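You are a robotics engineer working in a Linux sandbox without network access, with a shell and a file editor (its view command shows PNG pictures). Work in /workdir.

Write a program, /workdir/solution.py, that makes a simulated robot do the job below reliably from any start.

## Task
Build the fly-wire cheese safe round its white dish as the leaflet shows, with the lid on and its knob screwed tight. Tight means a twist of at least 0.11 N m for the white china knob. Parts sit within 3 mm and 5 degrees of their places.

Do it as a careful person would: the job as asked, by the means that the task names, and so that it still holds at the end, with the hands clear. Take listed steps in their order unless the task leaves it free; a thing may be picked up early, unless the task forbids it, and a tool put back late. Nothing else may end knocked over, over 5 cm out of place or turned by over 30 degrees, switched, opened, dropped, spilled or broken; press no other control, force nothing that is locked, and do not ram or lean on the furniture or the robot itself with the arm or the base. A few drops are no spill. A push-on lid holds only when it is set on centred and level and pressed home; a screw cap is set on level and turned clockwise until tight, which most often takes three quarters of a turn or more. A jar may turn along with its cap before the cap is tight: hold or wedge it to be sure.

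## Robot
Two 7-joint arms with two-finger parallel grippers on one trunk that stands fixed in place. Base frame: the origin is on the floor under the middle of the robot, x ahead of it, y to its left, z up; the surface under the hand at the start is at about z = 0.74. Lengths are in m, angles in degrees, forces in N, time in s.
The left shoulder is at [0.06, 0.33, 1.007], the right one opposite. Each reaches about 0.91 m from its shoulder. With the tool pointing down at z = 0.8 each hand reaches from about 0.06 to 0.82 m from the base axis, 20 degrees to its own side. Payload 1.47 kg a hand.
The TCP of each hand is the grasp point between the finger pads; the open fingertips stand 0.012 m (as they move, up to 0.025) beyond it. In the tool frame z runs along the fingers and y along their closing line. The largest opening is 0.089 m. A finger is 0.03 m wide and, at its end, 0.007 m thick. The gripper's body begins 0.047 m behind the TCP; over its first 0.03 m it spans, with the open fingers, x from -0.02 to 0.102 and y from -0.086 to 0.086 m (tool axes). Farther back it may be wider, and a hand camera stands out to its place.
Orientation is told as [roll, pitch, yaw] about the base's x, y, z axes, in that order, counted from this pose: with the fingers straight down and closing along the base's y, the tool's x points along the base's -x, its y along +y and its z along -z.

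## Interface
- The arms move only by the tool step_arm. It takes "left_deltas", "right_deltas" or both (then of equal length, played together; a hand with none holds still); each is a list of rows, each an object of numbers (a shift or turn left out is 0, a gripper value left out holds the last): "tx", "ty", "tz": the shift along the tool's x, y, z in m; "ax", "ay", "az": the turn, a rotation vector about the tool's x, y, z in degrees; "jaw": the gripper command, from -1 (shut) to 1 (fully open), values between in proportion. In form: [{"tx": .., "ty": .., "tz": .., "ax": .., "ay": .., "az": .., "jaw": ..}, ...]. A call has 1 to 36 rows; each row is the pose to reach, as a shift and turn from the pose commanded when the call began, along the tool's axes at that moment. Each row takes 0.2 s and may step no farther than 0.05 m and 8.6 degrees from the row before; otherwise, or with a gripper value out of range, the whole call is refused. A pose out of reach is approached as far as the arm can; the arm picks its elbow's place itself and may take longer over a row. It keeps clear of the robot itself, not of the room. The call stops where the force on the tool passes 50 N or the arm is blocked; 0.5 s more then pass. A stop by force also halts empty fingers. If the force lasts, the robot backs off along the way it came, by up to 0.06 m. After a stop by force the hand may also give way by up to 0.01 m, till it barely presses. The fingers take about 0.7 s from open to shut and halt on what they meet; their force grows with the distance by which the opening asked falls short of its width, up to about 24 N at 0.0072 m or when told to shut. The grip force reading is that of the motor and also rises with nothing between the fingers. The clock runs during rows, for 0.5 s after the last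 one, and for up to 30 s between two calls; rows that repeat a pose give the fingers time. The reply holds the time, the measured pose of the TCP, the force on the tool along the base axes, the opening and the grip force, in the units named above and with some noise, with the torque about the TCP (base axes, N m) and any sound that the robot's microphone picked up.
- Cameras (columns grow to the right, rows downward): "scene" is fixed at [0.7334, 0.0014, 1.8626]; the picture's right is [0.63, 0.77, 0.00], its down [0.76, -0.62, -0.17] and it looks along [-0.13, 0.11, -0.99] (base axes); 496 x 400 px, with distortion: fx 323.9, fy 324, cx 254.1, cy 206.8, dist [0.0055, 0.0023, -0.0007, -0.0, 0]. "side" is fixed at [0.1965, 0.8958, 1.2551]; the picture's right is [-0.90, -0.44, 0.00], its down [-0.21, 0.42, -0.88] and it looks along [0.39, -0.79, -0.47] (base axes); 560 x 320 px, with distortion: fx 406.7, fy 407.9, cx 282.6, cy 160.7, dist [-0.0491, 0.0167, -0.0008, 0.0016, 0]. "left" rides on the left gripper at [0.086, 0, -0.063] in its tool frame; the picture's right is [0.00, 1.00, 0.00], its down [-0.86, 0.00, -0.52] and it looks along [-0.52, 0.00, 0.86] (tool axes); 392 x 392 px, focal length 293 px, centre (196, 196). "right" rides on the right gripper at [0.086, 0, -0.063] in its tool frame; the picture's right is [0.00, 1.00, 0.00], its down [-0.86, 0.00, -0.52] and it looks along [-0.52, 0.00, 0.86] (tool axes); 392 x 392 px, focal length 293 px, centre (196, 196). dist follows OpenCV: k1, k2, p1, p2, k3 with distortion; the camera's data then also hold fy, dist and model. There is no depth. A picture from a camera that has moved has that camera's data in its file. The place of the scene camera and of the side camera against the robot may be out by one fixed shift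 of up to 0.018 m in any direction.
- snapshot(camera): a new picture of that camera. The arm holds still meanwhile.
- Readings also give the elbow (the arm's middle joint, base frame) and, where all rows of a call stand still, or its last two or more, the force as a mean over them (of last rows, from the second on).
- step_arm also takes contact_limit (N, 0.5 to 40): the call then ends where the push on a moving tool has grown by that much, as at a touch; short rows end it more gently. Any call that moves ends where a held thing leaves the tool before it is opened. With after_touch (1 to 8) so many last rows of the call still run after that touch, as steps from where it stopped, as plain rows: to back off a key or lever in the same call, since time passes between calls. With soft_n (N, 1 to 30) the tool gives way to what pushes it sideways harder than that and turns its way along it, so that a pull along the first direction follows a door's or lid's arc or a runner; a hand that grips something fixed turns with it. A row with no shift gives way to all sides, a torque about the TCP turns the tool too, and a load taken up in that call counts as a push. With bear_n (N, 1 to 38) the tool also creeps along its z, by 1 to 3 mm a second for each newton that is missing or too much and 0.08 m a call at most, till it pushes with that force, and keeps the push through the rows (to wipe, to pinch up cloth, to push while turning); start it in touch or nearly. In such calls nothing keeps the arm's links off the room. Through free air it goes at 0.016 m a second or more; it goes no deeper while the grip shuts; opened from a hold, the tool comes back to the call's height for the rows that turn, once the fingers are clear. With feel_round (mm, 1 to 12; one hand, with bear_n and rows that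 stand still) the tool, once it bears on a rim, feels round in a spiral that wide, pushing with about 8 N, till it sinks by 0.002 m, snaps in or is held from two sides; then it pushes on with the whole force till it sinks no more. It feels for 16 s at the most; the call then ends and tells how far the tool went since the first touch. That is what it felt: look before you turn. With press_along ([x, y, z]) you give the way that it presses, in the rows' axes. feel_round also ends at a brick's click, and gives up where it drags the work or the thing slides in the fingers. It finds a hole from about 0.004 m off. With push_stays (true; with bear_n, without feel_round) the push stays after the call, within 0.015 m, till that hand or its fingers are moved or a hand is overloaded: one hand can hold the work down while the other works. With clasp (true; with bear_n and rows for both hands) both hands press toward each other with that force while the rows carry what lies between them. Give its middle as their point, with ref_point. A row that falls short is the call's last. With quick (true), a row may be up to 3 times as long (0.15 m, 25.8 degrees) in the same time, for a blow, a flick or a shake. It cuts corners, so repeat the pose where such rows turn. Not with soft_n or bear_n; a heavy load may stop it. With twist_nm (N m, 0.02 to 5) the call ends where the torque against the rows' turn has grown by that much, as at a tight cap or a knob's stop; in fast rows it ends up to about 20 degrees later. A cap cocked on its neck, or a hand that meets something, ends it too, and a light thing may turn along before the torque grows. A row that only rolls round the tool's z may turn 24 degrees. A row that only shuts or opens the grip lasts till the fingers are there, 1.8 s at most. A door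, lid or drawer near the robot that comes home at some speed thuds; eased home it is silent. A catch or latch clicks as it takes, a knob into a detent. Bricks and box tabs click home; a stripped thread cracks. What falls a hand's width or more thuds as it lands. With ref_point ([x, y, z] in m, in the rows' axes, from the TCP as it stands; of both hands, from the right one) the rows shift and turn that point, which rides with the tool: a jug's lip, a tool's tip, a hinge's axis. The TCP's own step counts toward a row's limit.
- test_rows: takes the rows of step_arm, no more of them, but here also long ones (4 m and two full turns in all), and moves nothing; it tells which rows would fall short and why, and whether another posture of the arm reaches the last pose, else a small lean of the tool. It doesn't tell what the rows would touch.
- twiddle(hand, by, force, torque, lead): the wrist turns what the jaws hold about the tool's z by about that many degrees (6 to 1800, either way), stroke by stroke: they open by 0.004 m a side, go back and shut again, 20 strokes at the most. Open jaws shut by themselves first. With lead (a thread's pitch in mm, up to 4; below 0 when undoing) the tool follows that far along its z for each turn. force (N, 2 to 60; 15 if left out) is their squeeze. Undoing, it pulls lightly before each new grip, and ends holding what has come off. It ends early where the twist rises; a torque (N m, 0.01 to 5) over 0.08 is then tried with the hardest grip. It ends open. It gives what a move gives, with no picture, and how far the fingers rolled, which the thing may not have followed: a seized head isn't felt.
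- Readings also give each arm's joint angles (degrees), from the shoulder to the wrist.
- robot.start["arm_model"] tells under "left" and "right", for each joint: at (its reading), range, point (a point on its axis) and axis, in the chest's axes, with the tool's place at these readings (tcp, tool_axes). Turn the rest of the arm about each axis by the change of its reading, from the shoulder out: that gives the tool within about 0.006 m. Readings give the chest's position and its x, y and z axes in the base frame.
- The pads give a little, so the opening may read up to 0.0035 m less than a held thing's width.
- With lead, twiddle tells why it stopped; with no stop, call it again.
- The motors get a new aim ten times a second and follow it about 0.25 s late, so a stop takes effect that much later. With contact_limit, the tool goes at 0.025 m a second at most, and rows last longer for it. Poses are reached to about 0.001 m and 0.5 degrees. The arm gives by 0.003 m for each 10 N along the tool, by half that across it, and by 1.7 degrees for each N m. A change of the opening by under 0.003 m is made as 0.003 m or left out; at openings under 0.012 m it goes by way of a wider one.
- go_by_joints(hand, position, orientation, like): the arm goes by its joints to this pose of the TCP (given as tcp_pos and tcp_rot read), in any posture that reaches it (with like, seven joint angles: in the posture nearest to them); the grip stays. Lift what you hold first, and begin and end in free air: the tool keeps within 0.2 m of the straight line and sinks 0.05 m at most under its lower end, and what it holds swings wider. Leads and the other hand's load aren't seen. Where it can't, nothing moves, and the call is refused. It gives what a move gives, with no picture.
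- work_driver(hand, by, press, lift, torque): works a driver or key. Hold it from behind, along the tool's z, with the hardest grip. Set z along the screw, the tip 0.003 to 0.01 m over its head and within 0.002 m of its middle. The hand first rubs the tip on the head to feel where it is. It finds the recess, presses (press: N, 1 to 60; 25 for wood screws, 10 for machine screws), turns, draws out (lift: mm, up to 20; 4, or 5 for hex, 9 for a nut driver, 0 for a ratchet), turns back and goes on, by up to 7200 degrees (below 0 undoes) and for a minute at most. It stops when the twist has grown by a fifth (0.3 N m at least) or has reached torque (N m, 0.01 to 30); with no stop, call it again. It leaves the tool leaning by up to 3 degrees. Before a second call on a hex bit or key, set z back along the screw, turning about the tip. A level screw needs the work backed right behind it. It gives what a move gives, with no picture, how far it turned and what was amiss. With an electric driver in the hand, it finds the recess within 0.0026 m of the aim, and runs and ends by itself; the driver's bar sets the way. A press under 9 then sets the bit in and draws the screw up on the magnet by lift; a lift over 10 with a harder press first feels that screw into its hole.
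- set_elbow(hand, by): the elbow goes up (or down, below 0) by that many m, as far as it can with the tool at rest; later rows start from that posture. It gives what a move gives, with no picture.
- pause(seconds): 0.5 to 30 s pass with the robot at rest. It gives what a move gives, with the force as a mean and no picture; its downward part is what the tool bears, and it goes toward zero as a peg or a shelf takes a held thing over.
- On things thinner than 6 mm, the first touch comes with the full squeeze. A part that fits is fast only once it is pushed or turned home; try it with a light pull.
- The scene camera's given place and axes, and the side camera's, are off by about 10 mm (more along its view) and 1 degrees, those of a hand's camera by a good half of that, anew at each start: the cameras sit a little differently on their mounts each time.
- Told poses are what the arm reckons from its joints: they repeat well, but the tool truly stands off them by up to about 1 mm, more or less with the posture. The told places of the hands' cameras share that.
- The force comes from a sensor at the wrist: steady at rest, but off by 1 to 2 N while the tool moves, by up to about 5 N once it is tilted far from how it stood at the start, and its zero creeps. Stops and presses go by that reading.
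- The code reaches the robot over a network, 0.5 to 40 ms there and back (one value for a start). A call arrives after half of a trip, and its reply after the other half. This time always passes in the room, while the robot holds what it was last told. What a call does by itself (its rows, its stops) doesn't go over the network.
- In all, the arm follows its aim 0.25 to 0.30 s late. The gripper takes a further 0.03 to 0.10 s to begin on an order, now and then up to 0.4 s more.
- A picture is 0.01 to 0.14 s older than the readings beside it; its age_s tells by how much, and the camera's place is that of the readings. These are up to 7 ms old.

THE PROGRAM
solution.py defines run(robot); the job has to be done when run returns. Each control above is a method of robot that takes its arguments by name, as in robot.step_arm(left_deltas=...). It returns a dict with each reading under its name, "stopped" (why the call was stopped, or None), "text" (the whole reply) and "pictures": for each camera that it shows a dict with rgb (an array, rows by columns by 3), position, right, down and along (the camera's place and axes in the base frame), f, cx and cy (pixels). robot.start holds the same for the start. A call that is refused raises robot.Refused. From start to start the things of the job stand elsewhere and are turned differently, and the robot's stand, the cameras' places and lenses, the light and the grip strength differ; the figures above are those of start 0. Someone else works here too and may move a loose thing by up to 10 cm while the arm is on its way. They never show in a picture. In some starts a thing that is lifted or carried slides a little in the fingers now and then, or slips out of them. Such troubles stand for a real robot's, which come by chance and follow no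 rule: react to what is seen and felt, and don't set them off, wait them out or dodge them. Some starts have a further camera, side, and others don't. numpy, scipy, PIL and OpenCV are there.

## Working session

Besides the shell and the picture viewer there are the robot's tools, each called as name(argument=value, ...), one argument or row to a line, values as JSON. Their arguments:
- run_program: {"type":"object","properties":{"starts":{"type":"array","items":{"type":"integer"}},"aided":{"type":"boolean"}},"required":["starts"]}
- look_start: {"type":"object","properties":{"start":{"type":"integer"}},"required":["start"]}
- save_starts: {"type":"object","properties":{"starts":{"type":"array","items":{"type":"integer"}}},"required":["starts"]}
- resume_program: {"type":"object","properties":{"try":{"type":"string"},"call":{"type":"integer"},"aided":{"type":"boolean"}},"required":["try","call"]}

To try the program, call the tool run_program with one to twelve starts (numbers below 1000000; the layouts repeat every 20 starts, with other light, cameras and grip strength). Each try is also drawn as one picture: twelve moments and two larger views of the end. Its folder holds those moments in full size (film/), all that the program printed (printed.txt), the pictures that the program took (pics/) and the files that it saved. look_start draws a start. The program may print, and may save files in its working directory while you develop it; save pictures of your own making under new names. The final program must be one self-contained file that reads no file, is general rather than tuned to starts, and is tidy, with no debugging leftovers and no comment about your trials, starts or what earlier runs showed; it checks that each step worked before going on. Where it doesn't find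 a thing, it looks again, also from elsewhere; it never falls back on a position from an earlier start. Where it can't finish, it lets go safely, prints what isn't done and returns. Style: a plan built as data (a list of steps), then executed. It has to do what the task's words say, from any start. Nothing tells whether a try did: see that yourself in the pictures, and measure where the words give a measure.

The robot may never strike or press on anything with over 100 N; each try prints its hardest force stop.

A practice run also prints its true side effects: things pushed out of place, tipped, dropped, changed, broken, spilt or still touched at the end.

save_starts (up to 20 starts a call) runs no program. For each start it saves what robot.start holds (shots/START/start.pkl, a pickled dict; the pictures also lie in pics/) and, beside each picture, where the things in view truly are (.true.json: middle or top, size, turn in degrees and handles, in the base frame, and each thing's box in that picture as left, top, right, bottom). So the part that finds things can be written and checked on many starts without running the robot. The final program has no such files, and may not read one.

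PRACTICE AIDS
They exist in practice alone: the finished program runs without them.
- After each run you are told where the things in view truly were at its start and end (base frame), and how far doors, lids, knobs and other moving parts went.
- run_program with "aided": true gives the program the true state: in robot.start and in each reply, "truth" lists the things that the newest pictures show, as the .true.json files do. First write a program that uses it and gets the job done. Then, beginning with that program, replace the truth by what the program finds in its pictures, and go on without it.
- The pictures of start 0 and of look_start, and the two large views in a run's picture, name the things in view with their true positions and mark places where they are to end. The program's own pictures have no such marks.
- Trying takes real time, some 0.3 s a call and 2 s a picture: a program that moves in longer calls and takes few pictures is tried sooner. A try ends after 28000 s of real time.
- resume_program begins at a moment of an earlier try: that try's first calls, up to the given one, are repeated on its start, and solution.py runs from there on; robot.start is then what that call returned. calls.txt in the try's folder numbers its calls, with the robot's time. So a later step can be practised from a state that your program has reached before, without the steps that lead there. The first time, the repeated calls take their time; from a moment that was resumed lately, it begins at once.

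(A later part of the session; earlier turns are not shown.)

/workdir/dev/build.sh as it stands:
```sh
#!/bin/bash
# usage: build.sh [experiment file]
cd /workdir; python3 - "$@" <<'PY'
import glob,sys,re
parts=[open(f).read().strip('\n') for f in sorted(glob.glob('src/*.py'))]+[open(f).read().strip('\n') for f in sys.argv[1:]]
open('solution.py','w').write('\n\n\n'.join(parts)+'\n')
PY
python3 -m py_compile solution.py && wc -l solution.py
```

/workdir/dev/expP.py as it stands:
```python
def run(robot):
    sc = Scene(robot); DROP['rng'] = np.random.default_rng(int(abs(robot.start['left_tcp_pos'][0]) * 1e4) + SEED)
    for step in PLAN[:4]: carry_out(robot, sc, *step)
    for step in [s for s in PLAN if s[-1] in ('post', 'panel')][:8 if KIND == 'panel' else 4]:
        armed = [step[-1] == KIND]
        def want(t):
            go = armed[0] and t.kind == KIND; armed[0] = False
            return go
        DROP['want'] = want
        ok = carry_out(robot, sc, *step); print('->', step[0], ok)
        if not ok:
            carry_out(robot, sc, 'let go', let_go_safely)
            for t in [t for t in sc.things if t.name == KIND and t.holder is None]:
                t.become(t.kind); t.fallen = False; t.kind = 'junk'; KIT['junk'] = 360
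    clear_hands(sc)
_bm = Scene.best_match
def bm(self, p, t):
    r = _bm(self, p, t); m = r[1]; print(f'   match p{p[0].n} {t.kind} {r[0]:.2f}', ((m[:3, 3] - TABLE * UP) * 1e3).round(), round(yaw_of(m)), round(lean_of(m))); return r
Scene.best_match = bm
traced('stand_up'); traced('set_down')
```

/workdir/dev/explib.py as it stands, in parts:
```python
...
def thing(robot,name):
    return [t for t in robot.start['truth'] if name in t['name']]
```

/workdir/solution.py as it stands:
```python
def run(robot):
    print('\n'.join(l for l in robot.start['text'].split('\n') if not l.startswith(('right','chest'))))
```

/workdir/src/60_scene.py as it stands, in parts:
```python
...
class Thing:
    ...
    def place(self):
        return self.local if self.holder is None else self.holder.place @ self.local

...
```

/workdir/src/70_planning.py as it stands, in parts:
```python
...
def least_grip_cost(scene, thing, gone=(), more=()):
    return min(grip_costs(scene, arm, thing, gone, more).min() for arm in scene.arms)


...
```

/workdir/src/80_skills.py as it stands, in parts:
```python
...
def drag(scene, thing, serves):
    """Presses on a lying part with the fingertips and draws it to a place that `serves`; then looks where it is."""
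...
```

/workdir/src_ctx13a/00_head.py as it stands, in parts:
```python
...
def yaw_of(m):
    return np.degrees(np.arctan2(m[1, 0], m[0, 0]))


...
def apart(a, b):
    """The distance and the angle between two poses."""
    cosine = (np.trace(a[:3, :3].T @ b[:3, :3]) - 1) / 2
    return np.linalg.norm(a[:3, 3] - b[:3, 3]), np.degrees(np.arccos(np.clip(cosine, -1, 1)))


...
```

```bash
cd /workdir; cat > /tmp/k.py <<'E'
KIND, SEED = 'post', 5
_fetch = fetch; FORCED = [2]
def fetch(scene, thing, goals, upright):
    if thing.kind == 'lying_post' and FORCED[0]:
        FORCED[0] -= 1; at = thing.place.copy()
        drag(scene, thing, lambda: apart(at, thing.place)[0] > 0.05 and least_grip_cost(scene, thing) < DOUBTFUL)
        print('dragged', (at[:3, 3] * 1e3).round(), round(yaw_of(at)), '->', (thing.place[:3, 3] * 1e3).round(), round(yaw_of(thing.place)))
    return _fetch(scene, thing, goals, upright)
E
dev/build.sh dev/dbg.py dev/drop.py /tmp/k.py dev/expP.py
```

```text
2008 solution.py
```

resume_program(
  try="063_start144",
  call=1,
)

```text
start 144: the program ran to its end; ended at 1260 s after 666 calls; force stops 0; side effects: none; picture: runs/068_start144/film.png
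truly, at the start (base frame, m): oak safe base middle [0.402, -0.175, 0.751], turned -123.0 degrees; grooved corner post middle [0.355, 0.19, 0.811], turned -123.0 degrees; fly-wire panel middle [0.436, 0.045, 0.798], turned -88.0 degrees; grooved corner post middle [0.326, 0.144, 0.811], turned -33.0 degrees; fly-wire panel middle [0.482, 0.046, 0.798], turned -88.0 degrees; grooved corner post middle [0.297, 0.099, 0.811], turned -123.0 degrees; fly-wire panel middle [0.528, 0.048, 0.798], turned -88.0 degrees; grooved corner post middle [0.268, 0.053, 0.811], turned 147.0 degrees; fly-wire panel middle [0.574, 0.049, 0.798], turned -88.0 degrees; white cheese dish middle [0.61, 0.248, 0.754], turned -180.0 degrees; square top frame middle [0.343, -0.432, 0.747], turned -120.0 degrees; green safe lid middle [0.625, -0.457, 0.759], turned -91.0 degrees; white china knob middle [0.568, -0.229, 0.754], turned 96.0 degrees; cheese safe leaflet middle [0.736, -0.122, 0.873], turned -96.0 degrees; post rack middle [0.312, 0.122, 0.751], turned -123.0 degrees; panel rack middle [0.505, 0.047, 0.75], turned -88.0 degrees
truly, at the end (base frame, m): oak safe base middle [0.402, -0.175, 0.751], turned -123.0 degrees; grooved corner post middle [0.423, -0.275, 0.811], turned 57.0 degrees; fly-wire panel middle [0.439, 0.045, 0.798], turned -88.0 degrees; grooved corner post middle [0.397, -0.334, 0.768], turned -6.0 degrees; fly-wire panel middle [0.482, 0.046, 0.798], turned -88.0 degrees; grooved corner post middle [0.501, -0.154, 0.811], turned 147.0 degrees; fly-wire panel middle [0.528, 0.048, 0.798], turned -88.0 degrees; grooved corner post middle [0.302, -0.197, 0.811], turned -33.0 degrees; fly-wire panel middle [0.574, 0.049, 0.798], turned -88.0 degrees; white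 cheese dish middle [0.402, -0.177, 0.77], turned 88.0 degrees; square top frame middle [0.343, -0.432, 0.747], turned -120.0 degrees; green safe lid middle [0.625, -0.457, 0.759], turned -91.0 degrees; white china knob middle [0.568, -0.229, 0.754], turned 96.0 degrees; living room light switch middle [0.35, -0.687, 1.15], slid to -0.0 (shut 0.0, open 0.003)
truly, parts that move: living room light switch slides from 0 (shut) to 3 (open) mm: -0 at the start, -0 to -0 on the way, -0 at the end
DROPPED post at share 0.81, foot [0.424, -0.274, 0.15]
stand post 1 in the base: the post has slipped out of the fingers
   match p15 lying_post 0.83 [533.  53.  44.] 91 12
   match p15 post 0.81 [ 434. -241.   40.] -135 0
stand post 1 in the base: the post lies where it can be neither gripped nor drawn out
   match p21 lying_post 0.80 [ 416. -451.   51.] 60 28
   match p21 post 0.00 [ 416. -451.   51.] 60 28
   match p27 lying_post 0.87 [ 419. -452.   42.] -118 23
   match p27 post 0.80 [ 434. -241.   38.] -135 0
dragged [ 416. -451.  791.] 60 -> [ 419. -452.  782.] -118
stand post 1 in the base: the lying_post is not where it was
   match p34 lying_post 0.84 [ 417. -456.   28.] -119 24
   match p34 post 0.83 [ 434. -241.   38.] -136 0
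stand post 1 in the base: the lying_post was not gripped
   match p43 lying_post 0.80 [534.  53.  43.] 91 14
   match p43 post 0.00 [534.  53.  43.] 91 14
stand post 1 in the base: no free spot was found for the lying_post
-> stand post 1 in the base False
DROPPED post at share 0.82, foot [0.434, -0.255, 0.137]
stand post 2 in the base: the post has slipped out of the fingers
   match p52 lying_post 1.29 [ 545. -316.   -1.] -101 1
-> stand post 2 in the base True
DROPPED post at share 0.54, foot [0.455, -0.055, 0.18]
stand post 3 in the base: the post has slipped out of the fingers
   match p83 lying_post 1.18 [461. -88.   1.] -31 0
   match p89 lying_post 1.16 [ 541. -106.    1.] -31 2
   match p89 post 0.98 [ 393. -335.   13.] -113 30
-> stand post 3 in the base True
DROPPED post at share 0.35, foot [0.299, -0.065, 0.079]
stand post 4 in the base: the post has slipped out of the fingers
   match p117 lying_post 1.27 [218. -30.  -5.] 179 1
-> stand post 4 in the base True
```

resume_program(
  try="063_start142",
  call=1,
)

```text
start 142: the program ran to its end; ended at 1061 s after 631 calls; force stops 0; side effects: none; picture: runs/069_start142/film.png
truly, at the start (base frame, m): oak safe base middle [0.533, -0.03, 0.751], turned -89.0 degrees; grooved corner post middle [0.392, 0.151, 0.811], turned -103.0 degrees; fly-wire panel middle [0.523, 0.198, 0.798], turned -83.0 degrees; grooved corner post middle [0.38, 0.099, 0.811], turned -13.0 degrees; fly-wire panel middle [0.569, 0.204, 0.798], turned -83.0 degrees; grooved corner post middle [0.367, 0.046, 0.811], turned -103.0 degrees; fly-wire panel middle [0.614, 0.209, 0.798], turned -83.0 degrees; grooved corner post middle [0.355, -0.006, 0.811], turned 167.0 degrees; fly-wire panel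 middle [0.66, 0.214, 0.798], turned -83.0 degrees; white cheese dish middle [0.46, 0.401, 0.754], turned 97.0 degrees; square top frame middle [0.467, -0.23, 0.747], turned -88.0 degrees; green safe lid middle [0.672, -0.344, 0.759], turned 173.0 degrees; white china knob middle [0.426, -0.435, 0.754], turned -61.0 degrees; panel rack middle [0.591, 0.206, 0.75], turned -83.0 degrees; post rack middle [0.374, 0.072, 0.751], turned -103.0 degrees; cheese safe leaflet middle [0.857, 0.012, 0.873], turned -90.0 degrees
truly, at the end (base frame, m): oak safe base middle [0.534, -0.031, 0.751], turned -88.0 degrees; grooved corner post middle [0.608, -0.101, 0.811], turned 92.0 degrees; fly-wire panel middle [0.523, 0.198, 0.798], turned -83.0 degrees; grooved corner post middle [0.604, 0.043, 0.811], turned -179.0 degrees; fly-wire panel middle [0.569, 0.204, 0.798], turned -83.0 degrees; grooved corner post middle [0.463, -0.103, 0.812], turned 92.0 degrees; fly-wire panel middle [0.614, 0.209, 0.798], turned -83.0 degrees; grooved corner post middle [0.465, -0.135, 0.819], turned -177.0 degrees; fly-wire panel middle [0.66, 0.214, 0.798], turned -83.0 degrees; white cheese dish middle [0.534, -0.03, 0.77], turned 159.0 degrees; square top frame middle [0.467, -0.23, 0.747], turned -88.0 degrees; green safe lid middle [0.672, -0.344, 0.759], turned 173.0 degrees; white china knob middle [0.426, -0.435, 0.754], turned -61.0 degrees; living room light switch middle [0.45, -0.587, 1.15], slid to -0.0 (shut 0.0, open 0.003)
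truly, parts that move: living room light switch slides from 0 (shut) to 3 (open) mm: -0 at the start, -0 to -0 on the way, -0 at the end
DROPPED post at share 0.37, foot [0.534, 0.026, 0.111]
stand post 1 in the base: the post has slipped out of the fingers
   match p15 lying_post 1.23 [474. 126.   0.] 134 1
   match p21 lying_post 1.26 [417. 244.   0.] 133 3
dragged [474. 127. 740.] 134 -> [416. 243. 740.] 133
-> stand post 1 in the base True
DROPPED post at share 0.06, foot [0.429, 0.1, 0.069]
stand post 2 in the base: the post has slipped out of the fingers
   match p42 lying_post 1.25 [495. 163.   0.] 95 6
   match p48 lying_post 1.19 [446. 261.  -1.] 95 1
dragged [495. 163. 740.] 95 -> [446. 261. 740.] 95
stand post 2 in the base: the lying_post is not where it was
-> stand post 2 in the base True
DROPPED post at share 0.83, foot [0.462, -0.103, 0.063]
stand post 3 in the base: the post is not seen as it should lie in the fingers
stand post 3 in the base: the post was not gripped
stand post 3 in the base: the post_rack is not where it was
-> stand post 3 in the base True
stand post 4 in the base: the post_rack is not where it was
stand post 4 in the base: the post_rack is not where it was
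stand post 4 in the base: the post_rack is not where it was
stand post 4 in the base: the post_rack is not where it was
stand post 4 in the base: the post_rack is not where it was
-> stand post 4 in the base False
```

```bash
cd /workdir; L=runs/069_start142/log.txt; n=$(grep -n "DROPPED" $L | tail -1 | cut -d: -f1); tail -n +$n $L | grep -v "swing\| p[0-9]* \(base\|frame\|lid\|knob\|dish\|panel_rack\) " | uniq | cut -c1-150 | awk '{k=$2" "$3; if (k!=p || $2!~/^p[0-9]/) print; p=k}' | head -64
```

```text
604 DROPPED post
606    p74 post@hand 0.19/116 [ 0.1 -0.   2.2  0.  -0.4  0.1]
606   measure_in_hand post False p74 [  2.3   0.5  99.7 179.7   0.1  -1.6]
606   insert RAISED Trouble('the post is not seen as it should lie in the fingers')
613    p75 post_rack 0.83/65 [ 0.2 -0.   0. ]
613    p75 post@hand 0.13/116 [ 0.   0.  -0.2  0.  -0.5  0. ]
613   measure_in_hand post False p75 [  2.3   0.5  99.7 179.7   0.1  -1.6]
613   insert RAISED Trouble('the post is not seen as it should lie in the fingers')
644    p76 post_rack 0.87/311 [ 0.  -0.2 -0.1]
644   survey 
655    p82 post_rack 0.98/63 [ 0.4  0.2 -0. ]
655    p82 post@hand 0.15/91 [ 0.  -0.1  0.1 -0.  -0.4  0.2]
655   measure_in_hand post True p82 [ -13.2   -3.3  117.7 -177.5    0.4  -12.8]
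655    p82 post_rack/post_rack 0.99/63 [ 0. -0.]
658    stop l stopped in row 3 (left hand): the force on the tool changed by as much [365.8  43.2 904.6] F [ 0.6 -0.3 -0.1]
659    p83 post@hand 0.46/103 [-0.1 -0.1  0.3 -0.  -0.6  0.3]
659   measure_in_hand post True p83 [ -14.6   -4.7  135.6 -177.2    0.5  -12. ]
659    p83 post_rack/post_rack 0.99/68 [-0.  -0.1]
663    p84 post@hand 0.59/115 [-0.1 -0.   0.1  0.   0.   0. ]
663   measure_in_hand post True p84 [ -14.6   -4.8  135.7 -177.2    0.5  -12. ]
663    p84 post_rack/post_rack 1.00/75 [-0.1 -0.1]
667    stop l stopped in row 3 (left hand): the force on the tool changed by as much [365.8  43.4 904.5] F [ 0.9  0.  -0.2]
667   lower above 6.0 err [ 0.9  0.2  6.   0.1 -0.3 -0.1] F [ 0.9  0.  -0.2]
684    bear (8,) {'feel_round': 3} [367.8  40.4 900.3] [-0.8 -0.5  7.3]
688   insert 
716    p85 post_rack 0.56/480 [-0.4 -0.6  0.1]
716   survey 
716 == stand post 3 in the base
729    p91 post_rack 0.49/278 [0.9 0.4 0.1]
737   take RAISED Trouble('the post was not gripped')
766    p92 post_rack 0.54/478 [-0.9 -0.2 -0.2]
766   survey 
766 == stand post 3 in the base
775    p98 post_rack 0.50/282 [0.6 0.1 0. ]
782    p99 post_rack 0.51/265 [-0.1  0.2  0.1]
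782    p99 post_rack/post_rack 0.85/92 [-1.3  0.2  0. ]
782    p99 post 0.68/85 [ 1.2 -0.  -0.  -0.   0.1]
782    p99 post_rack 0.53/263 [ 0.  0. -0.]
782   take RAISED Trouble('the post_rack is not where it was')
815    p100 post_rack 0.51/431 [ 0.2 -0.  -0.3]
815    p103 post_rack 0.47/412 [ 0.2 -0.4 -0.1]
815    p100 post_rack/post_rack 0.74/154 [-0.4 -0.2 -0.1]
815    p100 post 0.50/148 [ 0.4  0.7 -0.  -0.6  0.2]
815    p100 post_rack 0.71/422 [ 0.1 -0.   0. ]
815   survey 
815 == stand post 3 in the base
826    p106 post_rack 0.39/258 [-0.4  0.2  0.3]
826    p106 post_rack/post_rack 0.83/53 [ 0.1  0.1 -0. ]
826    p106 post 0.71/72 [ 0.3  0.1  0.  -0.5  0.3]
826    p106 post_rack 0.72/231 [ 0.1 -0.   0. ]
831   take post right tilt 35 w=20.0 at [365.3  35.7] q=[ 52.  18.   1. 110.  -8.  70. -20.]
834    p107 post@hand 0.49/76 [ 0.1 -0.1 -3.  -0.1  1.4  0.1]
834   measure_in_hand post True p107 [  56.8   -0.1   71.9 -103.5 -103.1   39. ]
840    p108 post@hand 0.80/71 [-0.1 -0.   0.  -0.   0.1 -0.1]
840   measure_in_hand post True p108 [  56.9    0.    71.9 -103.5 -103.1   39.2]
840    p108 base/base 0.97/67 [-0.1 -0.1]
844    p109 post@hand 0.78/74 [-0.2 -0.  -0.  -0.   0.2  0. ]
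844   measure_in_hand post True p109 [  56.9   -0.1   71.8 -103.4 -102.9   39.3]
844    p109 base/base 0.94/47 [0.1 0.2]
847    stop r stopped in row 5 (right hand): the force on the tool changed by as muc [462.4 -98.2 868.2] F [-1.   0.1  0.5]
848    stop r stopped in row 3 (right hand): the force on the tool changed by as muc [462.4 -98.2 868.1] F [-1.  -0.1  0.6]
848   lower above 14.6 err [-0.1 -0.2 14.6  0.  -0.2 -0.1] F [-1.  -0.1  0.6]
866    bear (8,) {'feel_round': 3} [462.9 -96.3 850.7] [ 0.  -2.3  9.2]
869   insert 
```

```bash
cd /workdir && ls && wc -l src/*.py && awk 'length>120 {print FILENAME": "FNR}' src/*.py; cat dev/build.sh; diff -rq src src_ctx13a
```

```text
__pycache__
dev
ov.py
pics
runs
shots
solution.py
src
src_ctx10a
src_ctx10b
src_ctx10c
src_ctx10d
src_ctx11a
src_ctx12a
src_ctx13a
src_ctx3
src_ctx4
src_ctx5
src_ctx7
src_ctx8a
src_ctx9a
src_ctx9b
start0
   68 src/00_head.py
  217 src/10_shapes.py
  165 src/20_vision.py
  111 src/30_search.py
  123 src/40_geometry.py
   84 src/50_arm.py
   63 src/55_parts.py
  251 src/60_scene.py
  250 src/70_planning.py
  349 src/80_skills.py
  191 src/90_plan.py
 1872 total
#!/bin/bash
# usage: build.sh [experiment file]
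cd /workdir; python3 - "$@" <<'PY'
import glob,sys,re
parts=[open(f).read().strip('\n') for f in sorted(glob.glob('src/*.py'))]+[open(f).read().strip('\n') for f in sys.argv[1:]]
open('solution.py','w').write('\n\n\n'.join(parts)+'\n')
PY
python3 -m py_compile solution.py && wc -l solution.py
Files src/40_geometry.py and src_ctx13a/40_geometry.py differ
Files src/50_arm.py and src_ctx13a/50_arm.py differ
Files src/60_scene.py and src_ctx13a/60_scene.py differ
Files src/70_planning.py and src_ctx13a/70_planning.py differ
Files src/80_skills.py and src_ctx13a/80_skills.py differ
Files src/90_plan.py and src_ctx13a/90_plan.py differ
```

```bash
cd /workdir && cat src/00_head.py src/90_plan.py
```

```text
"""Builds the fly-wire cheese safe: dish, four posts, four panels, top frame, lid and knob.

Things are found by their colours and then measured by fitting their edges to the pictures of the
hand cameras. Grips and ways are chosen for reach and clearance. Lengths are in m, angles in degrees.
"""
from functools import cache
from itertools import chain, product

import cv2
import numpy as np
from scipy.spatial.transform import Rotation

TABLE = 0.74
UP = np.array([0.0, 0.0, 1.0])


class Trouble(Exception):
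    """A step has not worked."""


# ---------------------------------------------------------------------------------------- poses

def pose(x=0.0, y=0.0, z=0.0, yaw=0.0, pitch=0.0, roll=0.0):
    """The 4 x 4 matrix of a shift and of turns about x, y and z."""
    (cy, cp, cr), (sy, sp, sr) = (f(np.radians([yaw, pitch, roll])) for f in (np.cos, np.sin))
    return np.array([[cy * cp, cy * sp * sr - sy * cr, cy * sp * cr + sy * sr, x],
                     [sy * cp, sy * sp * sr + cy * cr, sy * sp * cr - cy * sr, y],
                     [-sp, cp * sr, cp * cr, z],
                     [0.0, 0.0, 0.0, 1.0]])


def inverse(m):
    out = np.eye(4)
    out[:3, :3] = m[:3, :3].T
    out[:3, 3] = -m[:3, :3].T @ m[:3, 3]
    return out


def carry(m, points):
    return np.asarray(points) @ m[:3, :3].T + m[:3, 3]


def shifted(m, by):
    out = m.copy()
    out[:3, 3] += by
    return out


def unit(v):
    return v / np.maximum(np.linalg.norm(v, axis=-1, keepdims=True), 1e-12)


def yaw_of(m):
    return np.degrees(np.arctan2(m[1, 0], m[0, 0]))


def pitch_of(m):
    return np.degrees(np.arctan2(m[0, 2], m[2, 2]))


def apart(a, b):
    """The distance and the angle between two poses."""
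    cosine = (np.trace(a[:3, :3].T @ b[:3, :3]) - 1) / 2
    return np.linalg.norm(a[:3, 3] - b[:3, 3]), np.degrees(np.arccos(np.clip(cosine, -1, 1)))


def spread(low, high, step):
    return np.linspace(low, high, max(2, int(np.ceil(abs(high - low) / step)) + 1))
# ----------------------------------------------------------------------------------------- steps

STROKE, THREAD, TIGHT = 260, 0.001, 0.18


def bring_base_near(scene):
    """Slides the empty base to where its seats are easy to reach, if that is worth it."""
    base, movable = scene.one("base"), [scene.one(kind) for kind in ("frame", "lid", "knob", "dish")]
    places, costs, in_the_way = slides(scene, base, np.arange(-9, 10) * 0.02, (0, -15, 15, -30, 30), movable)
    costs += ease_of_building(scene, places)
    for i in sorted(np.argsort(costs)[:25], key=lambda i: costs[i] + ease_of_fetching(scene, places[i], in_the_way[i])):
        if np.allclose(places[i], base.place):
            return
        if shove_grip(scene, base, places[i])[0] < DOUBTFUL:
            for thing in in_the_way[i]:
                set_aside(scene, thing, [(base.shape, place) for place in between(base.place, places[i], (0.5, 1))])
            return shove(scene, base, places[i])


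def bring_panels_near(scene):
    """Draws the panel rack a little nearer if its farthest panel is hard to reach."""
    rack, how = scene.one("panel_rack"), HANDLING["panel"]
    panels = nearest_first([panel for panel in scene.all("panel") if panel.holder is rack])
    if not panels or least_grip_cost(scene, panels[-1]) < 2.5:
        return
    places, costs, _ = slides(scene, rack, np.arange(-8, 9) * 0.005, (0, -8, 8, -15, 15, -22, 22))
    tools = (places @ panels[-1].local)[:, None] @ how.grips
    reach = [effort(arm, [tools @ pose(z=-VIEW_BACK), pose(z=LIFT) @ tools]) for arm in scene.arms]
    costs += 3 * np.min(reach + how.costs, (0, 2))
    costs[~np.less([apart(place, scene.homes[rack]) for place in places], (0.043, 23)).all(1)] = np.inf
    if np.isfinite(costs.min()) and not np.allclose(places[costs.argmin()], rack.place):
        shove(scene, panels[0], places[costs.argmin()])


def set_aside(scene, thing, reserved=(), serves=lambda: True):
    """Moves a part to a free spot on the table that `serves`."""
    spots = (spot for spot in free_spots(scene, thing, thing.place, reserved) if supposing(thing, spot, serves))
    for spot in spots:
        goals = spot @ HANDLING[thing.kind].turns
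        if np.isfinite(choose(scene, thing, goals)[0]):
            pick_up(scene, thing, lambda: goals)
            return set_down(scene, thing, chain([spot], spots))
    raise Trouble(f"no free spot was found for the {thing.kind}")


def fetch(scene, thing, goals, upright):
    """Picks a thing up for its goals; if no grip serves at both ends, it is first moved to a better place."""
    def serves():
        return choose(scene, thing, goals(), upright)[0] < DOUBTFUL

    for _ in range(5):
        if thing.holder is not None or serves():
            break
        if thing.kind == "lying_panel":
            drag(scene, thing, serves)
        elif thing.kind == "lying_post" and least_grip_cost(scene, thing) > 2 * DOUBTFUL:
            drag(scene, thing, lambda: least_grip_cost(scene, thing) < DOUBTFUL)
        else:
            set_aside(scene, thing, serves=serves)
    pick_up(scene, thing, goals, upright)


def stand_up(scene, thing):
    """Stands a toppled part in its rack again."""
    fetch(scene, thing, lambda: thing.rack.place @ free_slots(scene, thing), upright=True)
    insert(scene, thing, thing.rack, free_slots(scene, thing), RACK_ENTRY)
    thing.right()


def fit_part(scene, kind):
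    """Puts the next part of a kind into the farthest of its free seats."""
    for thing in scene.all("lying_" + kind):
        stand_up(scene, thing)
    how = HANDLING[kind]
    holder = scene.one(how.holder)
    loose = nearest_first([thing for thing in scene.all(kind) if thing.seat is None])
    thing = next((thing for thing in loose if thing.holder is not thing.rack), loose[0])
    shoulder = min(SHOULDERS.values(), key=lambda shoulder: np.linalg.norm(shoulder - thing.place[:3, 3]))
    seat = max(free_seats(scene, kind), key=lambda i: np.linalg.norm((holder.place @ how.seats[i])[:3, 3] - shoulder))
    fetch(scene, thing, lambda: holder.place @ how.seats[seat] @ how.turns, upright=kind == "knob")
    arm = thing.holder
    insert(scene, thing, holder, how.seats[seat] @ how.turns, how.entry)
    check_seated(scene, arm, thing)
    thing.seat = seat


def screw_knob(scene):
    """Turns the knob down its stud, stroke by stroke, and then tight."""
    knob, how = scene.one("knob"), HANDLING["knob"]

    def wound_back():
        costs = [np.median(grip_costs(scene, arm, knob)[how.upright]) for arm in scene.arms]
        arm, grip = scene.arms[np.argmin(costs)], how.grips[how.upright][0]
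        wrist = SENSES[arm.side][6] * solve(arm.side, knob.place @ grip)[0][0, 6]
        return min(costs), arm, grip @ pose(yaw=-STROKE / 2 - wrist)

    arm, grip = take(scene, knob, wound_back)
    arm.roll(90, 15, bear_n=3, twist_nm=0.1)
    tight = False
    for _ in range(14):
        free = arm.roll(STROKE / 2 - arm.wrist, 10, 0.0007, twist_nm=0.06)
        sunk = (arm.wrist + STROKE / 2) / 360 * THREAD
        knob.local = shifted(knob.local, -min(sunk, knob.local[2, 3] - BOSS_TOP) * UP)
        tight = not free and tighten(arm)
        if tight:
            break
        arm.jaws(0.042)
        arm.roll(-STROKE / 2 - arm.wrist, 22)
        arm.slide(knob.place @ grip)
        arm.jaws(0)
    let_go(arm, knob, knob.holder, knob.place)
    if not tight:
        raise Trouble("the knob has not come tight")
    check_seated(scene, arm, knob)


def tighten(arm):
    """Turns on in small steps; tells whether the twist has come to that of a tight knob."""
    twists = [0.0]
    while arm.wrist < 160 and len(twists) < 25 and min(twists[-2:]) < TIGHT:
        arm.play([{"az": 1.0}] + [{"az": 2.0}] * 3, arm.aim @ pose(yaw=2))
        twists.append(arm.torque[2])
    return min(twists[-2:]) >= TIGHT


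def clear_hands(scene):
    for arm in scene.arms:
        park(scene, arm)


def empty_hands(scene):
    """Puts back what the hands hold; where that fails, it first looks over the table."""
    for thing in filter(None, [held(scene, arm) for arm in scene.arms]):
        try:
            put_back(scene, thing)
        except Trouble:
            survey(scene)
            if isinstance(thing.holder, Arm):
                put_back(scene, thing)


def let_go_safely(scene):
    """Puts back what the hands hold, or else sets it on the table, and takes them clear."""
    try:
        empty_hands(scene)
    except Trouble:
        for thing in filter(None, [held(scene, arm) for arm in scene.arms]):
            set_down(scene, thing, free_spots(scene, thing, thing.place))
    clear_hands(scene)


PLAN = [
    ("find the parts", survey),
    ("bring the panels within reach", bring_panels_near),
    ("set the base within reach", bring_base_near),
    ("put the dish into the recess", fit_part, "dish"),
    *[(f"stand post {number} in the base", fit_part, "post") for number in range(1, 5)],
    ("see that the panels are still within reach", bring_panels_near),
    *[(f"slide panel {number} into the grooves", fit_part, "panel") for number in range(1, 5)],
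    ("set the top frame on the pegs", fit_part, "frame"),
    ("put the lid on", fit_part, "lid"),
    ("set the knob on its stud", fit_part, "knob"),
    ("screw the knob tight", screw_knob),
    ("take the hands clear", clear_hands),
]


def carry_out(robot, scene, title, action, *arguments, attempts=5):
    """Does a step; after a trouble it empties the hands, looks round and tries again. Tells if it is done."""
    for arm in scene.arms:
        arm.shunned.clear()
    for attempt in range(attempts):
        try:
            if attempt and action is not survey:
                empty_hands(scene)
                survey(scene)
            action(scene, *arguments)
            return True
        except (Trouble, robot.Refused) as trouble:
            print(f"{title}: {trouble}")
    return False


def run(robot):
    scene = Scene(robot)
    for number, step in enumerate(PLAN):
        if not carry_out(robot, scene, *step):
            carry_out(robot, scene, "let go safely", let_go_safely, attempts=2)
            print("Not done: " + "; ".join(title for title, *_ in PLAN[number:]))
            return
    print("The cheese safe is built and its knob is tight.")
```

```bash
cd /workdir && cat src/50_arm.py src/55_parts.py src/60_scene.py
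```

```text
# ------------------------------------------------------------------------------------------ arms

class Arm:
    """One arm: its readings, the pose that it was last told to take and its camera's place on the tool.

    Poses of the tool that have led to trouble in the present step are `shunned`.
    """

    def __init__(self, robot, side):
        self.robot, self.side, self.mount = robot, side, MOUNT
        self.parking, self.shunned = np.array(PARKING, float), []
        self.read(robot.start)
        self.aim = self.place

    def read(self, reply):
        roll, pitch, yaw = reply[self.side + "_tcp_rot"]
        self.place = pose(*reply[self.side + "_tcp_pos"], yaw, pitch, roll) @ DOWN
        self.joints, self.force, self.torque = (np.array(reply[f"{self.side}_{name}"], float)
                                                for name in ("joint angles", "contact_force", "wrist_torque"))
        self.opening, self.stopped = reply[self.side + "_opening"], reply.get("stopped")

    @property
    def wrist(self):
        """The last joint's angle, counted about the tool's z."""
        return SENSES[self.side][6] * self.joints[6]

    def play(self, rows, goal, **options):
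        """Plays rows that lead to `goal`; tells whether they ran to their end."""
        self.read(self.robot.step_arm(**{self.side + "_deltas": rows}, **options))
        arrived = not self.stopped and "bear_n" not in options and apart(self.place, goal)[0] < 0.005
        self.aim = goal if arrived else self.place
        return arrived

    def slide(self, goal, step=0.02, turn=6.0, **options):
        """Moves straight to a pose; tells whether it got there."""
        way = inverse(self.aim) @ goal
        twist = Rotation.from_matrix(way[:3, :3]).as_rotvec(degrees=True)
        count = int(np.clip(np.ceil(max(np.linalg.norm(way[:3, 3]) / step, np.linalg.norm(twist) / turn)), 1, 36))
        rows = [dict(zip(("tx", "ty", "tz", "ax", "ay", "az"), map(float, np.r_[way[:3, 3], twist] * (i + 1) / count)))
                for i in range(count)]
        return self.play(rows, goal, **options)

    def roll(self, angle, step, sink=0.0, **options):
        """Turns about the tool's z while it advances along it."""
        count = max(1, int(np.ceil(abs(angle) / step)))
        rows = [{"az": float(angle * (i + 1) / count), "tz": float(sink * (i + 1) / count)} for i in range(count)]
        return self.play(rows, self.aim @ pose(z=sink, yaw=angle), **options)

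    def bear(self, force, way=None, **options):
        """Presses straight down, and meanwhile stands still or moves by `way`."""
        rows = [{}] * 8
        if way is not None:
            shifts = np.linspace(0, way @ self.aim[:3, :3], min(37, 2 + int(np.linalg.norm(way) / 0.007)))
            rows = [dict(zip(("tx", "ty", "tz"), shift)) for shift in shifts[1:].tolist()]
        self.play(rows, self.aim, bear_n=force, press_along=(-self.aim[2, :3]).tolist(), **options)

    def swing(self, joints):
        """Goes to a posture by the joints or, if that is refused, along the same way in rows; tells if it got there."""
        goal = link_frames(self.side, joints)[-1][0]
        angles = Rotation.from_matrix((goal @ DOWN)[:3, :3]).as_euler("xyz", degrees=True)
        for _ in range(3):
            try:
                self.read(self.robot.go_by_joints(hand=self.side, position=goal[:3, 3].tolist(),
                                                  orientation=angles.tolist(), like=list(map(float, joints))))
            except self.robot.Refused:
                postures = np.linspace(self.joints, joints, 8)[1:]
                for posture, tool in zip(postures, link_frames(self.side, postures)[-1]):
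                    if not self.slide(tool) or np.abs(self.joints - posture).max() > 30:
                        return False
            arrived = not self.stopped and apart(self.place, goal)[0] < 0.01
            self.aim = goal if arrived else self.place
            if not arrived or np.abs(self.joints - joints).max() < 15:
                break
        return arrived

    def jaws(self, opening):
        self.play([{"jaw": float(np.clip(2 * opening / WIDEST - 1, -1, 1))}] * 2, self.aim)

    def rest(self, seconds=0.5):
        self.read(self.robot.pause(seconds=seconds))

    def snapshot(self):
        self.rest()
        return self.robot.snapshot(camera=self.side)["pictures"][self.side]
# ----------------------------------------------------------------------------- how parts are held

class Handling:
    """How a kind of part is gripped and where it belongs.

    `pinches` are the tool's poses, in the part's frame, at the point that the pads close on; the TCP is
    `depth` behind it. The tool may take `tilts` about its closing line, each with a shift of that point;
    those listed as `upright` hold it nearest to upright when the part stands.
    The jaws come `opening` wide and read `width` on the part, which may then sit off by `slack`.
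    Its `seats` are poses on the part of kind `holder`, at any of its `turns`; it meets them `entry` above.
    """

    def __init__(self, pinches, depth, tilts, opening, width, slack, holder=None, seats=(), entry=0.0, turns=(0,),
                 upright=(0,)):
        self.depth, self.opening, self.width, self.slack = depth, opening, width, np.array(slack)
        self.holder, self.seats, self.entry = holder, list(seats), entry
        self.turns = np.array([pose(yaw=yaw) for yaw in turns])
        ways = [pose(yaw=flip) @ pose(*tilts[tilt], pitch=tilt) @ pose(z=-depth) for flip in (0, 180) for tilt in tilts]
        self.grips = np.array([pinch @ way for pinch, way in product(pinches, ways)])
        tilts = np.resize(list(tilts), len(self.grips))
        self.upright = np.isin(tilts, upright)
        # A tilt that brings the camera over the part shows less of it.
        self.costs = (tilts / 25) ** 2 + np.maximum(tilts, 0) / 12


def about(pinch, step, end=360):
    """A pinch turned about the part's upright axis."""
    return [pose(yaw=yaw) @ pinch @ DOWN for yaw in range(0, end, step)]


def both_ways(rises):
    """Tilts to either side, each with the rise that keeps the finger's corner clear."""
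    return {sign * tilt: (0, 0, -rise) for tilt, rise in rises.items() for sign in (1, -1)}


QUARTERS, ANY_WAY, STRAIGHT = range(0, 360, 90), range(0, 360, 30), {0: (0, 0, 0)}
HANDLING = {
    "base": Handling(about(pose(0, -0.0583, 0.0167), 90), 0.0213, STRAIGHT, 0.075, 0.0597, [0] * 6),
    "dish": Handling(about(pose(0, -0.0415, 0.017, roll=20), 20), 0.0253, STRAIGHT, 0.022, 0.0072,
                     [0.002, 0.001, 0.003, 2, 2, 3], "base", [pose(z=BASE_TOP - RECESS_DEPTH)], RECESS_DEPTH, ANY_WAY),
    "post": Handling(about(pose(z=0.094), 90, 180), 0.006, both_ways({0: 0, 20: 0, 35: 0}), 0.035, 0.02,
                     [0.0005, 0.0002, 0.003, 0.3, 2, 0.3],
                     "base", [pose(yaw=yaw) @ pose(-PITCH, -PITCH, BASE_TOP) for yaw in QUARTERS], TENON),
    "lying_post": Handling([pose(x, 0, 0.01) @ DOWN for x in (-0.04, -0.02, 0, 0.02, 0.04)], 0.018,
                           both_ways({0: 0, 22: 0.004, 45: 0.0075, 58: 0.008}), 0.032, 0.02,
                           [0.003, 0.0002, 0.002, 0.3, 2, 0.5], entry=RACK_ENTRY, upright=(45, 58)),
    "panel": Handling(about(pose(z=0.096), 360), 0.006, {-t: (0.008 + 0.0008 * t, 0, 0) for t in (0, 8, 15, 22, 30)},
                      0.025, 0.006, [0, 0.0002, 0.003, 0.2, 2, 0.2],
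                      "base", [pose(yaw=yaw) @ pose(0, -PITCH, BASE_TOP) for yaw in QUARTERS], POST_LENGTH, (0, 180)),
    "lying_panel": Handling(about(pose(0, -PANEL_HEIGHT / 2, 0.003, roll=90), 180), 0.009,
                            {0: (0.008, 0, 0), -15: (0.02, 0, 0), -30: (0.045, 0, 0.002), -45: (0.058, 0, 0.006),
                             -60: (0.062, 0, 0.012)}, 0.025, 0.006, [0.002, 0.0002, 0.003, 0.2, 3, 0.2],
                            entry=RACK_ENTRY, turns=(0, 180), upright=(0, -15, -30, -45, -60)),
    "frame": Handling(about(pose(0, -0.0725, 0.0075), 90), 0.02, both_ways({0: 0, 20: 0.003}), 0.04, 0.025,
                      [0.001, 0.0003, 0.003, 0.4, 2, 1], "base", [pose(z=BASE_TOP + POST_LENGTH)], PEG, QUARTERS),
    "lid": Handling(about(pose(z=0.0215), 30, 180), 0.02, both_ways({0: 0, 20: 0.004, 30: 0.005}), 0.04, 0.024,
                    [0.0015, 0.0002, 0.003, 2, 2, 0.5], "frame", [pose(z=FRAME_TOP - PLUG)], PLUG, QUARTERS),
    "knob": Handling(about(pose(z=0.019), 30, 180), 0.01, both_ways({0: 0, 20: 0.004, 35: 0.005, 50: 0.006}),
                     0.05, 0.0316, [0.001, 0.0002, 0.003, 0, 2, 1.5],
                     "lid", [pose(z=BOSS_TOP + 0.0063)], 0.005, ANY_WAY),
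}
# How the shut fingers may bear on the top of a part that lies flat.
PRESSES = Handling(about(np.eye(4), 30, 180), fingertip(0), both_ways({0: 0, 15: 0.004, 30: 0.007}), 0, 0, [0] * 6)
# --------------------------------------------------------------------------------- what is known

class Thing:
    """A thing and its pose on what holds it: another thing, an arm or, with None, the table."""

    def __init__(self, kind, holder=None, local=None):
        self.kind, self.shape, self.holder, self.local = kind, SHAPES[kind], holder, local
        self.rack, self.seat, self.fallen = holder, None, False

    @property
    def place(self):
        return self.local if self.holder is None else self.holder.place @ self.local

    def put(self, holder, place):
        self.holder, self.local = holder, place if holder is None else inverse(holder.place) @ place
        self.fallen = False

    def become(self, kind):
        self.kind, self.shape = kind, SHAPES[kind]

    def right(self):
        """Takes a toppled part as its upright self again."""
        if self.kind != self.name:
            self.local = self.local @ TOPPLED[self.name]
            self.become(self.name)

    @property
    def name(self):
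        """Its kind when it stands upright."""
        return self.kind.removeprefix("lying_")

    def chain(self):
        """This thing and what bears it, down to an arm or None."""
        return [self] + (self.holder.chain() if isinstance(self.holder, Thing) else [self.holder])

    @property
    def root(self):
        return self.chain()[-2]


def pairs(things, origin=np.eye(4)):
    return [(thing.shape, inverse(origin) @ thing.place) for thing in things]


# What stands on the table, in the order of the search, and the turn after which it looks the same.
KIT = {"base": 90, "frame": 90, "lid": 90, "panel_rack": 180, "post_rack": 180, "leaflet": 36, "dish": 0, "knob": 0}
ON_TABLE = np.array([0.003, 0.003, 0, 1.5, 0, 0])
IN_SEAT = np.array([0.001, 0.001, 0.0015, 1, 1, 1])
IN_RACK = np.array([0.001, 0.0005, 0, 0.5, 1, 3])
ASKEW = np.array([0.0025, 0.0025, 0.003, 2, 2.5, 2.5])


class Scene:
    """The arms, the things and the wall, as far as they are known."""

    def __init__(self, robot):
        self.arms = [Arm(robot, side) for side in ("left", "right")]
        self.things = [Thing(kind) for kind in KIT]
        for kind, slots in SLOTS.items():
            self.things += [Thing(kind, self.one(kind + "_rack"), slot) for slot in slots]
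        self.table, self.wall, self.homes, self.calibrated = None, -1.0, {}, False

    def all(self, kind):
        return [thing for thing in self.things if thing.kind == kind]

    def one(self, kind):
        return self.all(kind)[0]

    def group(self, holder):
        """A thing with all that it bears, or all that an arm holds."""
        return [thing for thing in self.things if holder in thing.chain()]

    def standing(self, without=()):
        return [thing for thing in self.group(None) if thing.root.local is not None and thing not in without]

    def other(self, arm):
        return self.arms[1 - self.arms.index(arm)]

    def room(self):
        """The table, the plate that the arms stand on and the wall beside them, with the switch on the wall."""
        low, high = np.array(self.table or [(0.2, -1.0), (1.2, 1.0)])
        room = Shape("table").block(*(high - low) / 2 + 0.008, TABLE - 0.5, TABLE - 0.003, *(low + high) / 2)
        room.block(0.19, 0.45, TABLE - 0.05, TABLE - 0.003)
        room.block(1.5, 0.2, 0, 2, y=self.wall - 0.2).block(1.5, 0.2, 1.08, 1.22, y=self.wall - 0.185)
        return [(room, np.eye(4))]

    def obstacles(self, arm, without=(), more=()):
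        other = self.other(arm)
        body = Shape("white").block(0.07, 0.07, TABLE, 1.08, *SHOULDERS[other.side][:2])
        middles, radii = arm_balls(other.side, other.parking, hand_balls(WIDEST))
        for (x, y, z), radius in zip(middles[0][radii > 0.02], radii[radii > 0.02]):
            body.block(radius, radius, z - radius, z + radius, x, y)
        return Obstacles(pairs(self.standing(without)) + self.room() + [(body, np.eye(4)), *more])

    def riders(self, arm):
        """Balls that fill the hand and what it holds, even if that slides down a little, in the tool's frame."""
        balls = [hand_balls(arm.opening)]
        for (shape, place), sag in product(pairs(self.group(arm), arm.place), (0, 0.01)):
            points = carry(place @ pose(z=-sag), shape.skeleton())
            balls.append(np.c_[points, np.zeros(len(points))])
        return np.concatenate(balls)

    def gaps(self, arm, postures):
        """The least gap between an arm with its load and all else, for rows of joint angles."""
        return self.obstacles(arm).gaps(*arm_balls(arm.side, postures, self.riders(arm)))

    def look(self, arm):
        return Picture(arm.snapshot(), arm, self.group(arm))

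    def cover(self, pictures, without):
        return {picture: pairs(self.standing(without)) + picture.hand(without) for picture in pictures}

    def measure(self, pictures, thing, doubt, pivot=None, search=True, by=None):
        """Fits a thing by moving it about `pivot` (in its holder's frame); it is judged `by` all that it bears."""
        judged, doubt = by or self.group(thing), np.asarray(doubt, float)
        pivot, rest = (thing.local, np.eye(4)) if pivot is None else (pivot, inverse(pivot) @ thing.local)

        def layout(x):
            move = np.zeros(6)
            move[doubt > 0] = x
            thing.local = pivot @ pose(*move) @ rest
            return [(picture, picture.camera, *pair) for pair in pairs(judged) for picture in pictures]

        fit = Fit(layout, doubt[doubt > 0], self.cover(pictures, judged), search)
        layout(fit.x)
        return fit

    def confirm(self, pictures, thing, doubt, pivot=None, by=None, widths=(0, 1, 3), drops=(), sure=0.55):
        """Measures a thing, near its pose, more widely and lower by `drops`; if it is not there, it keeps its pose."""
        start, best, found = thing.local, 0.0, None
        for width, drop in [(width, 0.0) for width in widths] + [(1, drop) for drop in drops]:
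            if best < 0.95:
                thing.local = start @ pose(z=-drop)
                fit = self.measure(pictures, thing, max(width, 1) * np.asarray(doubt), pivot, width > 0, by)
                better = fit.count > 12 and fit.support > best + 0.015 * width + 2 * drop
                if better and (fit.support > sure + 0.015 * width or (width < 2 and fit.nearness > 0.65)):
                    best, found = fit.support, thing.local
        thing.local = start if found is None else found
        return found is not None

    def by_arm(self, pictures, thing):
        """The pictures of the arm that is nearer to a thing, and those of the other."""
        arms = sorted(self.arms, key=lambda arm: np.linalg.norm(SHOULDERS[arm.side] - thing.place[:3, 3]))
        return [[picture for picture in pictures if picture.arm is arm] for arm in arms]

    def confirm_piecemeal(self, pictures, rack):
        """Measures a rack and then each of its parts by itself, as these may lean in their slots."""
        racked = [part for part in self.group(rack) if part.rack is rack]
        if not (racked and self.confirm(pictures, rack, ON_TABLE, by=[rack], widths=(1,), sure=0.7)):
            return False
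        for part in racked:
            self.confirm(pictures, part, IN_RACK)
        return self.confirm(pictures, rack, ON_TABLE)

    def stands(self, pictures, thing):
        """Measures a thing on the table in the pictures of the nearer arm, or else in those of the other."""
        views = self.by_arm(pictures, thing)
        return any(self.confirm(some, thing, ON_TABLE) for some in views) or self.confirm_piecemeal(views[0], thing)

    def search(self, pictures, roughly=False):
        """Measures all that stands on the table, and finds what is not where it was; tells what is missing."""
        roots = [thing for thing in self.things if thing.holder is None and not thing.fallen]
        lost = [root for root in roots if root.local is None or not self.stands(pictures, root)]
        overview = Overview(pictures, pairs(thing for thing in self.standing() if thing.root not in lost))
        if self.table is None:
            self.table = GRID[overview.table].min(0)[:2], GRID[overview.table].max(0)[:2]
            self.wall = self.table[0][1] - 0.012
        missing = []
        for root in lost:
            before, half = root.local, KIT.get(root.kind, 360) / 2
            root.local = np.eye(4)
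            yaws = np.arange(-half, half + 1, 3 if root.kind == "leaflet" else 6)
            yaws += 0 if before is None else yaw_of(before)
            for _, root.local in overview.candidates(pairs(self.group(root)), yaws):
                if roughly or root.kind == "leaflet" or self.stands(pictures, root):
                    overview.leave_out(pairs(self.group(root)))
                    if before is not None and apart(before, root.local)[0] > 0.02:
                        self.homes[root] = root.local
                    break
            else:
                root.local = before
                if any(thing.kind in HANDLING for thing in self.group(root)):
                    missing.append(root.kind)
        return missing + [thing.kind for thing in self.things if thing.fallen and not self.find_fallen(pictures, thing)]

    def best_match(self, pictures, thing):
        """How well, and at which pose, a fallen part fits best; it may lie on other things or lean on them.

        A pose counts for more where it accounts for a patch of the part's colour that nothing else accounts for.
        """
        others, points, colour = self.standing([thing]), thing.shape.skeleton(), thing.shape.colour
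        overviews = [Overview(pictures, pairs(other for other in others if other.shape.colour in colours))
                     for colours in (("paper", colour), ("paper",))]
        spots = [spot for overview in overviews for spot in overview.sightings(thing)]
        slotted = thing.rack if thing.kind in SLOTS else None
        around = Obstacles(pairs(other for other in others if other is not slotted) + self.room())
        alike = Obstacles(pairs(other for other in others if other.shape.colour == colour))
        best, found = 0.0, thing.local
        for leans, lowest in (([(0, 0)], 0.0), (product((20, 40), range(0, 360, 45)), -0.15)):
            rises = np.arange(lowest, 0.2, 0.004)[:, None] * UP
            for (lean, heading), spot in product(leans, spots if best < 1.1 else []):
                start = spot @ pose(yaw=heading, pitch=lean) @ pose(yaw=-heading) @ pose(*-points.mean(0))
                clear = around.gaps(carry(start, points) + rises[:, None], 0) > 0
                thing.local = shifted(start, rises[clear.argmax()])
                for doubt in (2 * ASKEW, ASKEW):
                    fit = self.measure(self.by_arm(pictures, thing)[0], thing, doubt)
                placed = carry(thing.local, points)[None]
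                middle = placed.mean(1)[None]
                possible = around.gaps(placed, 0)[0] > -0.008 and alike.gaps(middle, 0)[0] > 0.001
                fresh = overviews[0].likeness(colour, 0.0, 0.9 * placed + 0.1 * middle).mean()
                score = fit.support + min(fresh, 0.3)
                if possible and fit.count > 30 and fit.support > 0.65 and score > best:
                    best, found = score, thing.local
        thing.local = found
        return best, found

    def find_fallen(self, pictures, thing):
        """Looks for a fallen part, toppled or upright; tells if it is found."""
        matches = []
        for kind in ["lying_" + thing.name] * (thing.name in TOPPLED) + [thing.name]:
            if all(score < 1.18 for score, *_ in matches):
                thing.become(kind)
                matches.append((*self.best_match(pictures, thing), kind))
        score, thing.local, kind = max(matches, key=lambda match: match[0])
        thing.become(kind)
        gap = Obstacles(pairs(self.standing([thing]))).gaps(carry(thing.local, thing.shape.skeleton())[None], 0)[0]
        if score and gap > 0.005 and thing.local[2, 3] < TABLE + 0.008:
            thing.put(None, pose(*thing.local[:2, 3], TABLE, yaw_of(thing.local)))
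            return self.stands(pictures, thing)
        return score > 0

    def calibrate(self, pictures, things=()):
        """Finds a camera's place on its tool from its pictures of the fingers and of flat things on the table."""
        arm, best = pictures[0].arm, None
        starts = [MOUNT @ pose(*shift) for shift in product((0, -0.006, 0.006), (0, -0.006, 0.006), (0, -0.008, 0.008))]
        doubt = [0.001, 0.001, 0.001] if things else [0.003, 0.003, 0.005]
        for start in [arm.mount] * 3 if things else starts:
            def layout(x):
                moved = [(thing.shape, thing.place @ pose(dx, dy, 0, yaw))
                         for thing, (dx, dy, yaw) in zip(things, x[6:].reshape(-1, 3))]
                return [(picture, picture.tool @ start @ pose(*x[:6]), *pair)
                        for picture in pictures for pair in moved + [(picture.fingers, picture.tool)]]

            fit = Fit(layout, doubt + [0.4] * 3 + [0.003, 0.003, 2] * len(things), self.cover(pictures, things))
            if best is None or fit.merit > best.merit:
                best, arm.mount = fit, start @ pose(*fit.x[:6])
            if best.support > 0.85:
                return
            doubt = [2 * entry for entry in doubt] if things else doubt
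        if best.support < 0.7:
            raise Trouble(f"the {arm.side} camera's pictures do not fit")
```

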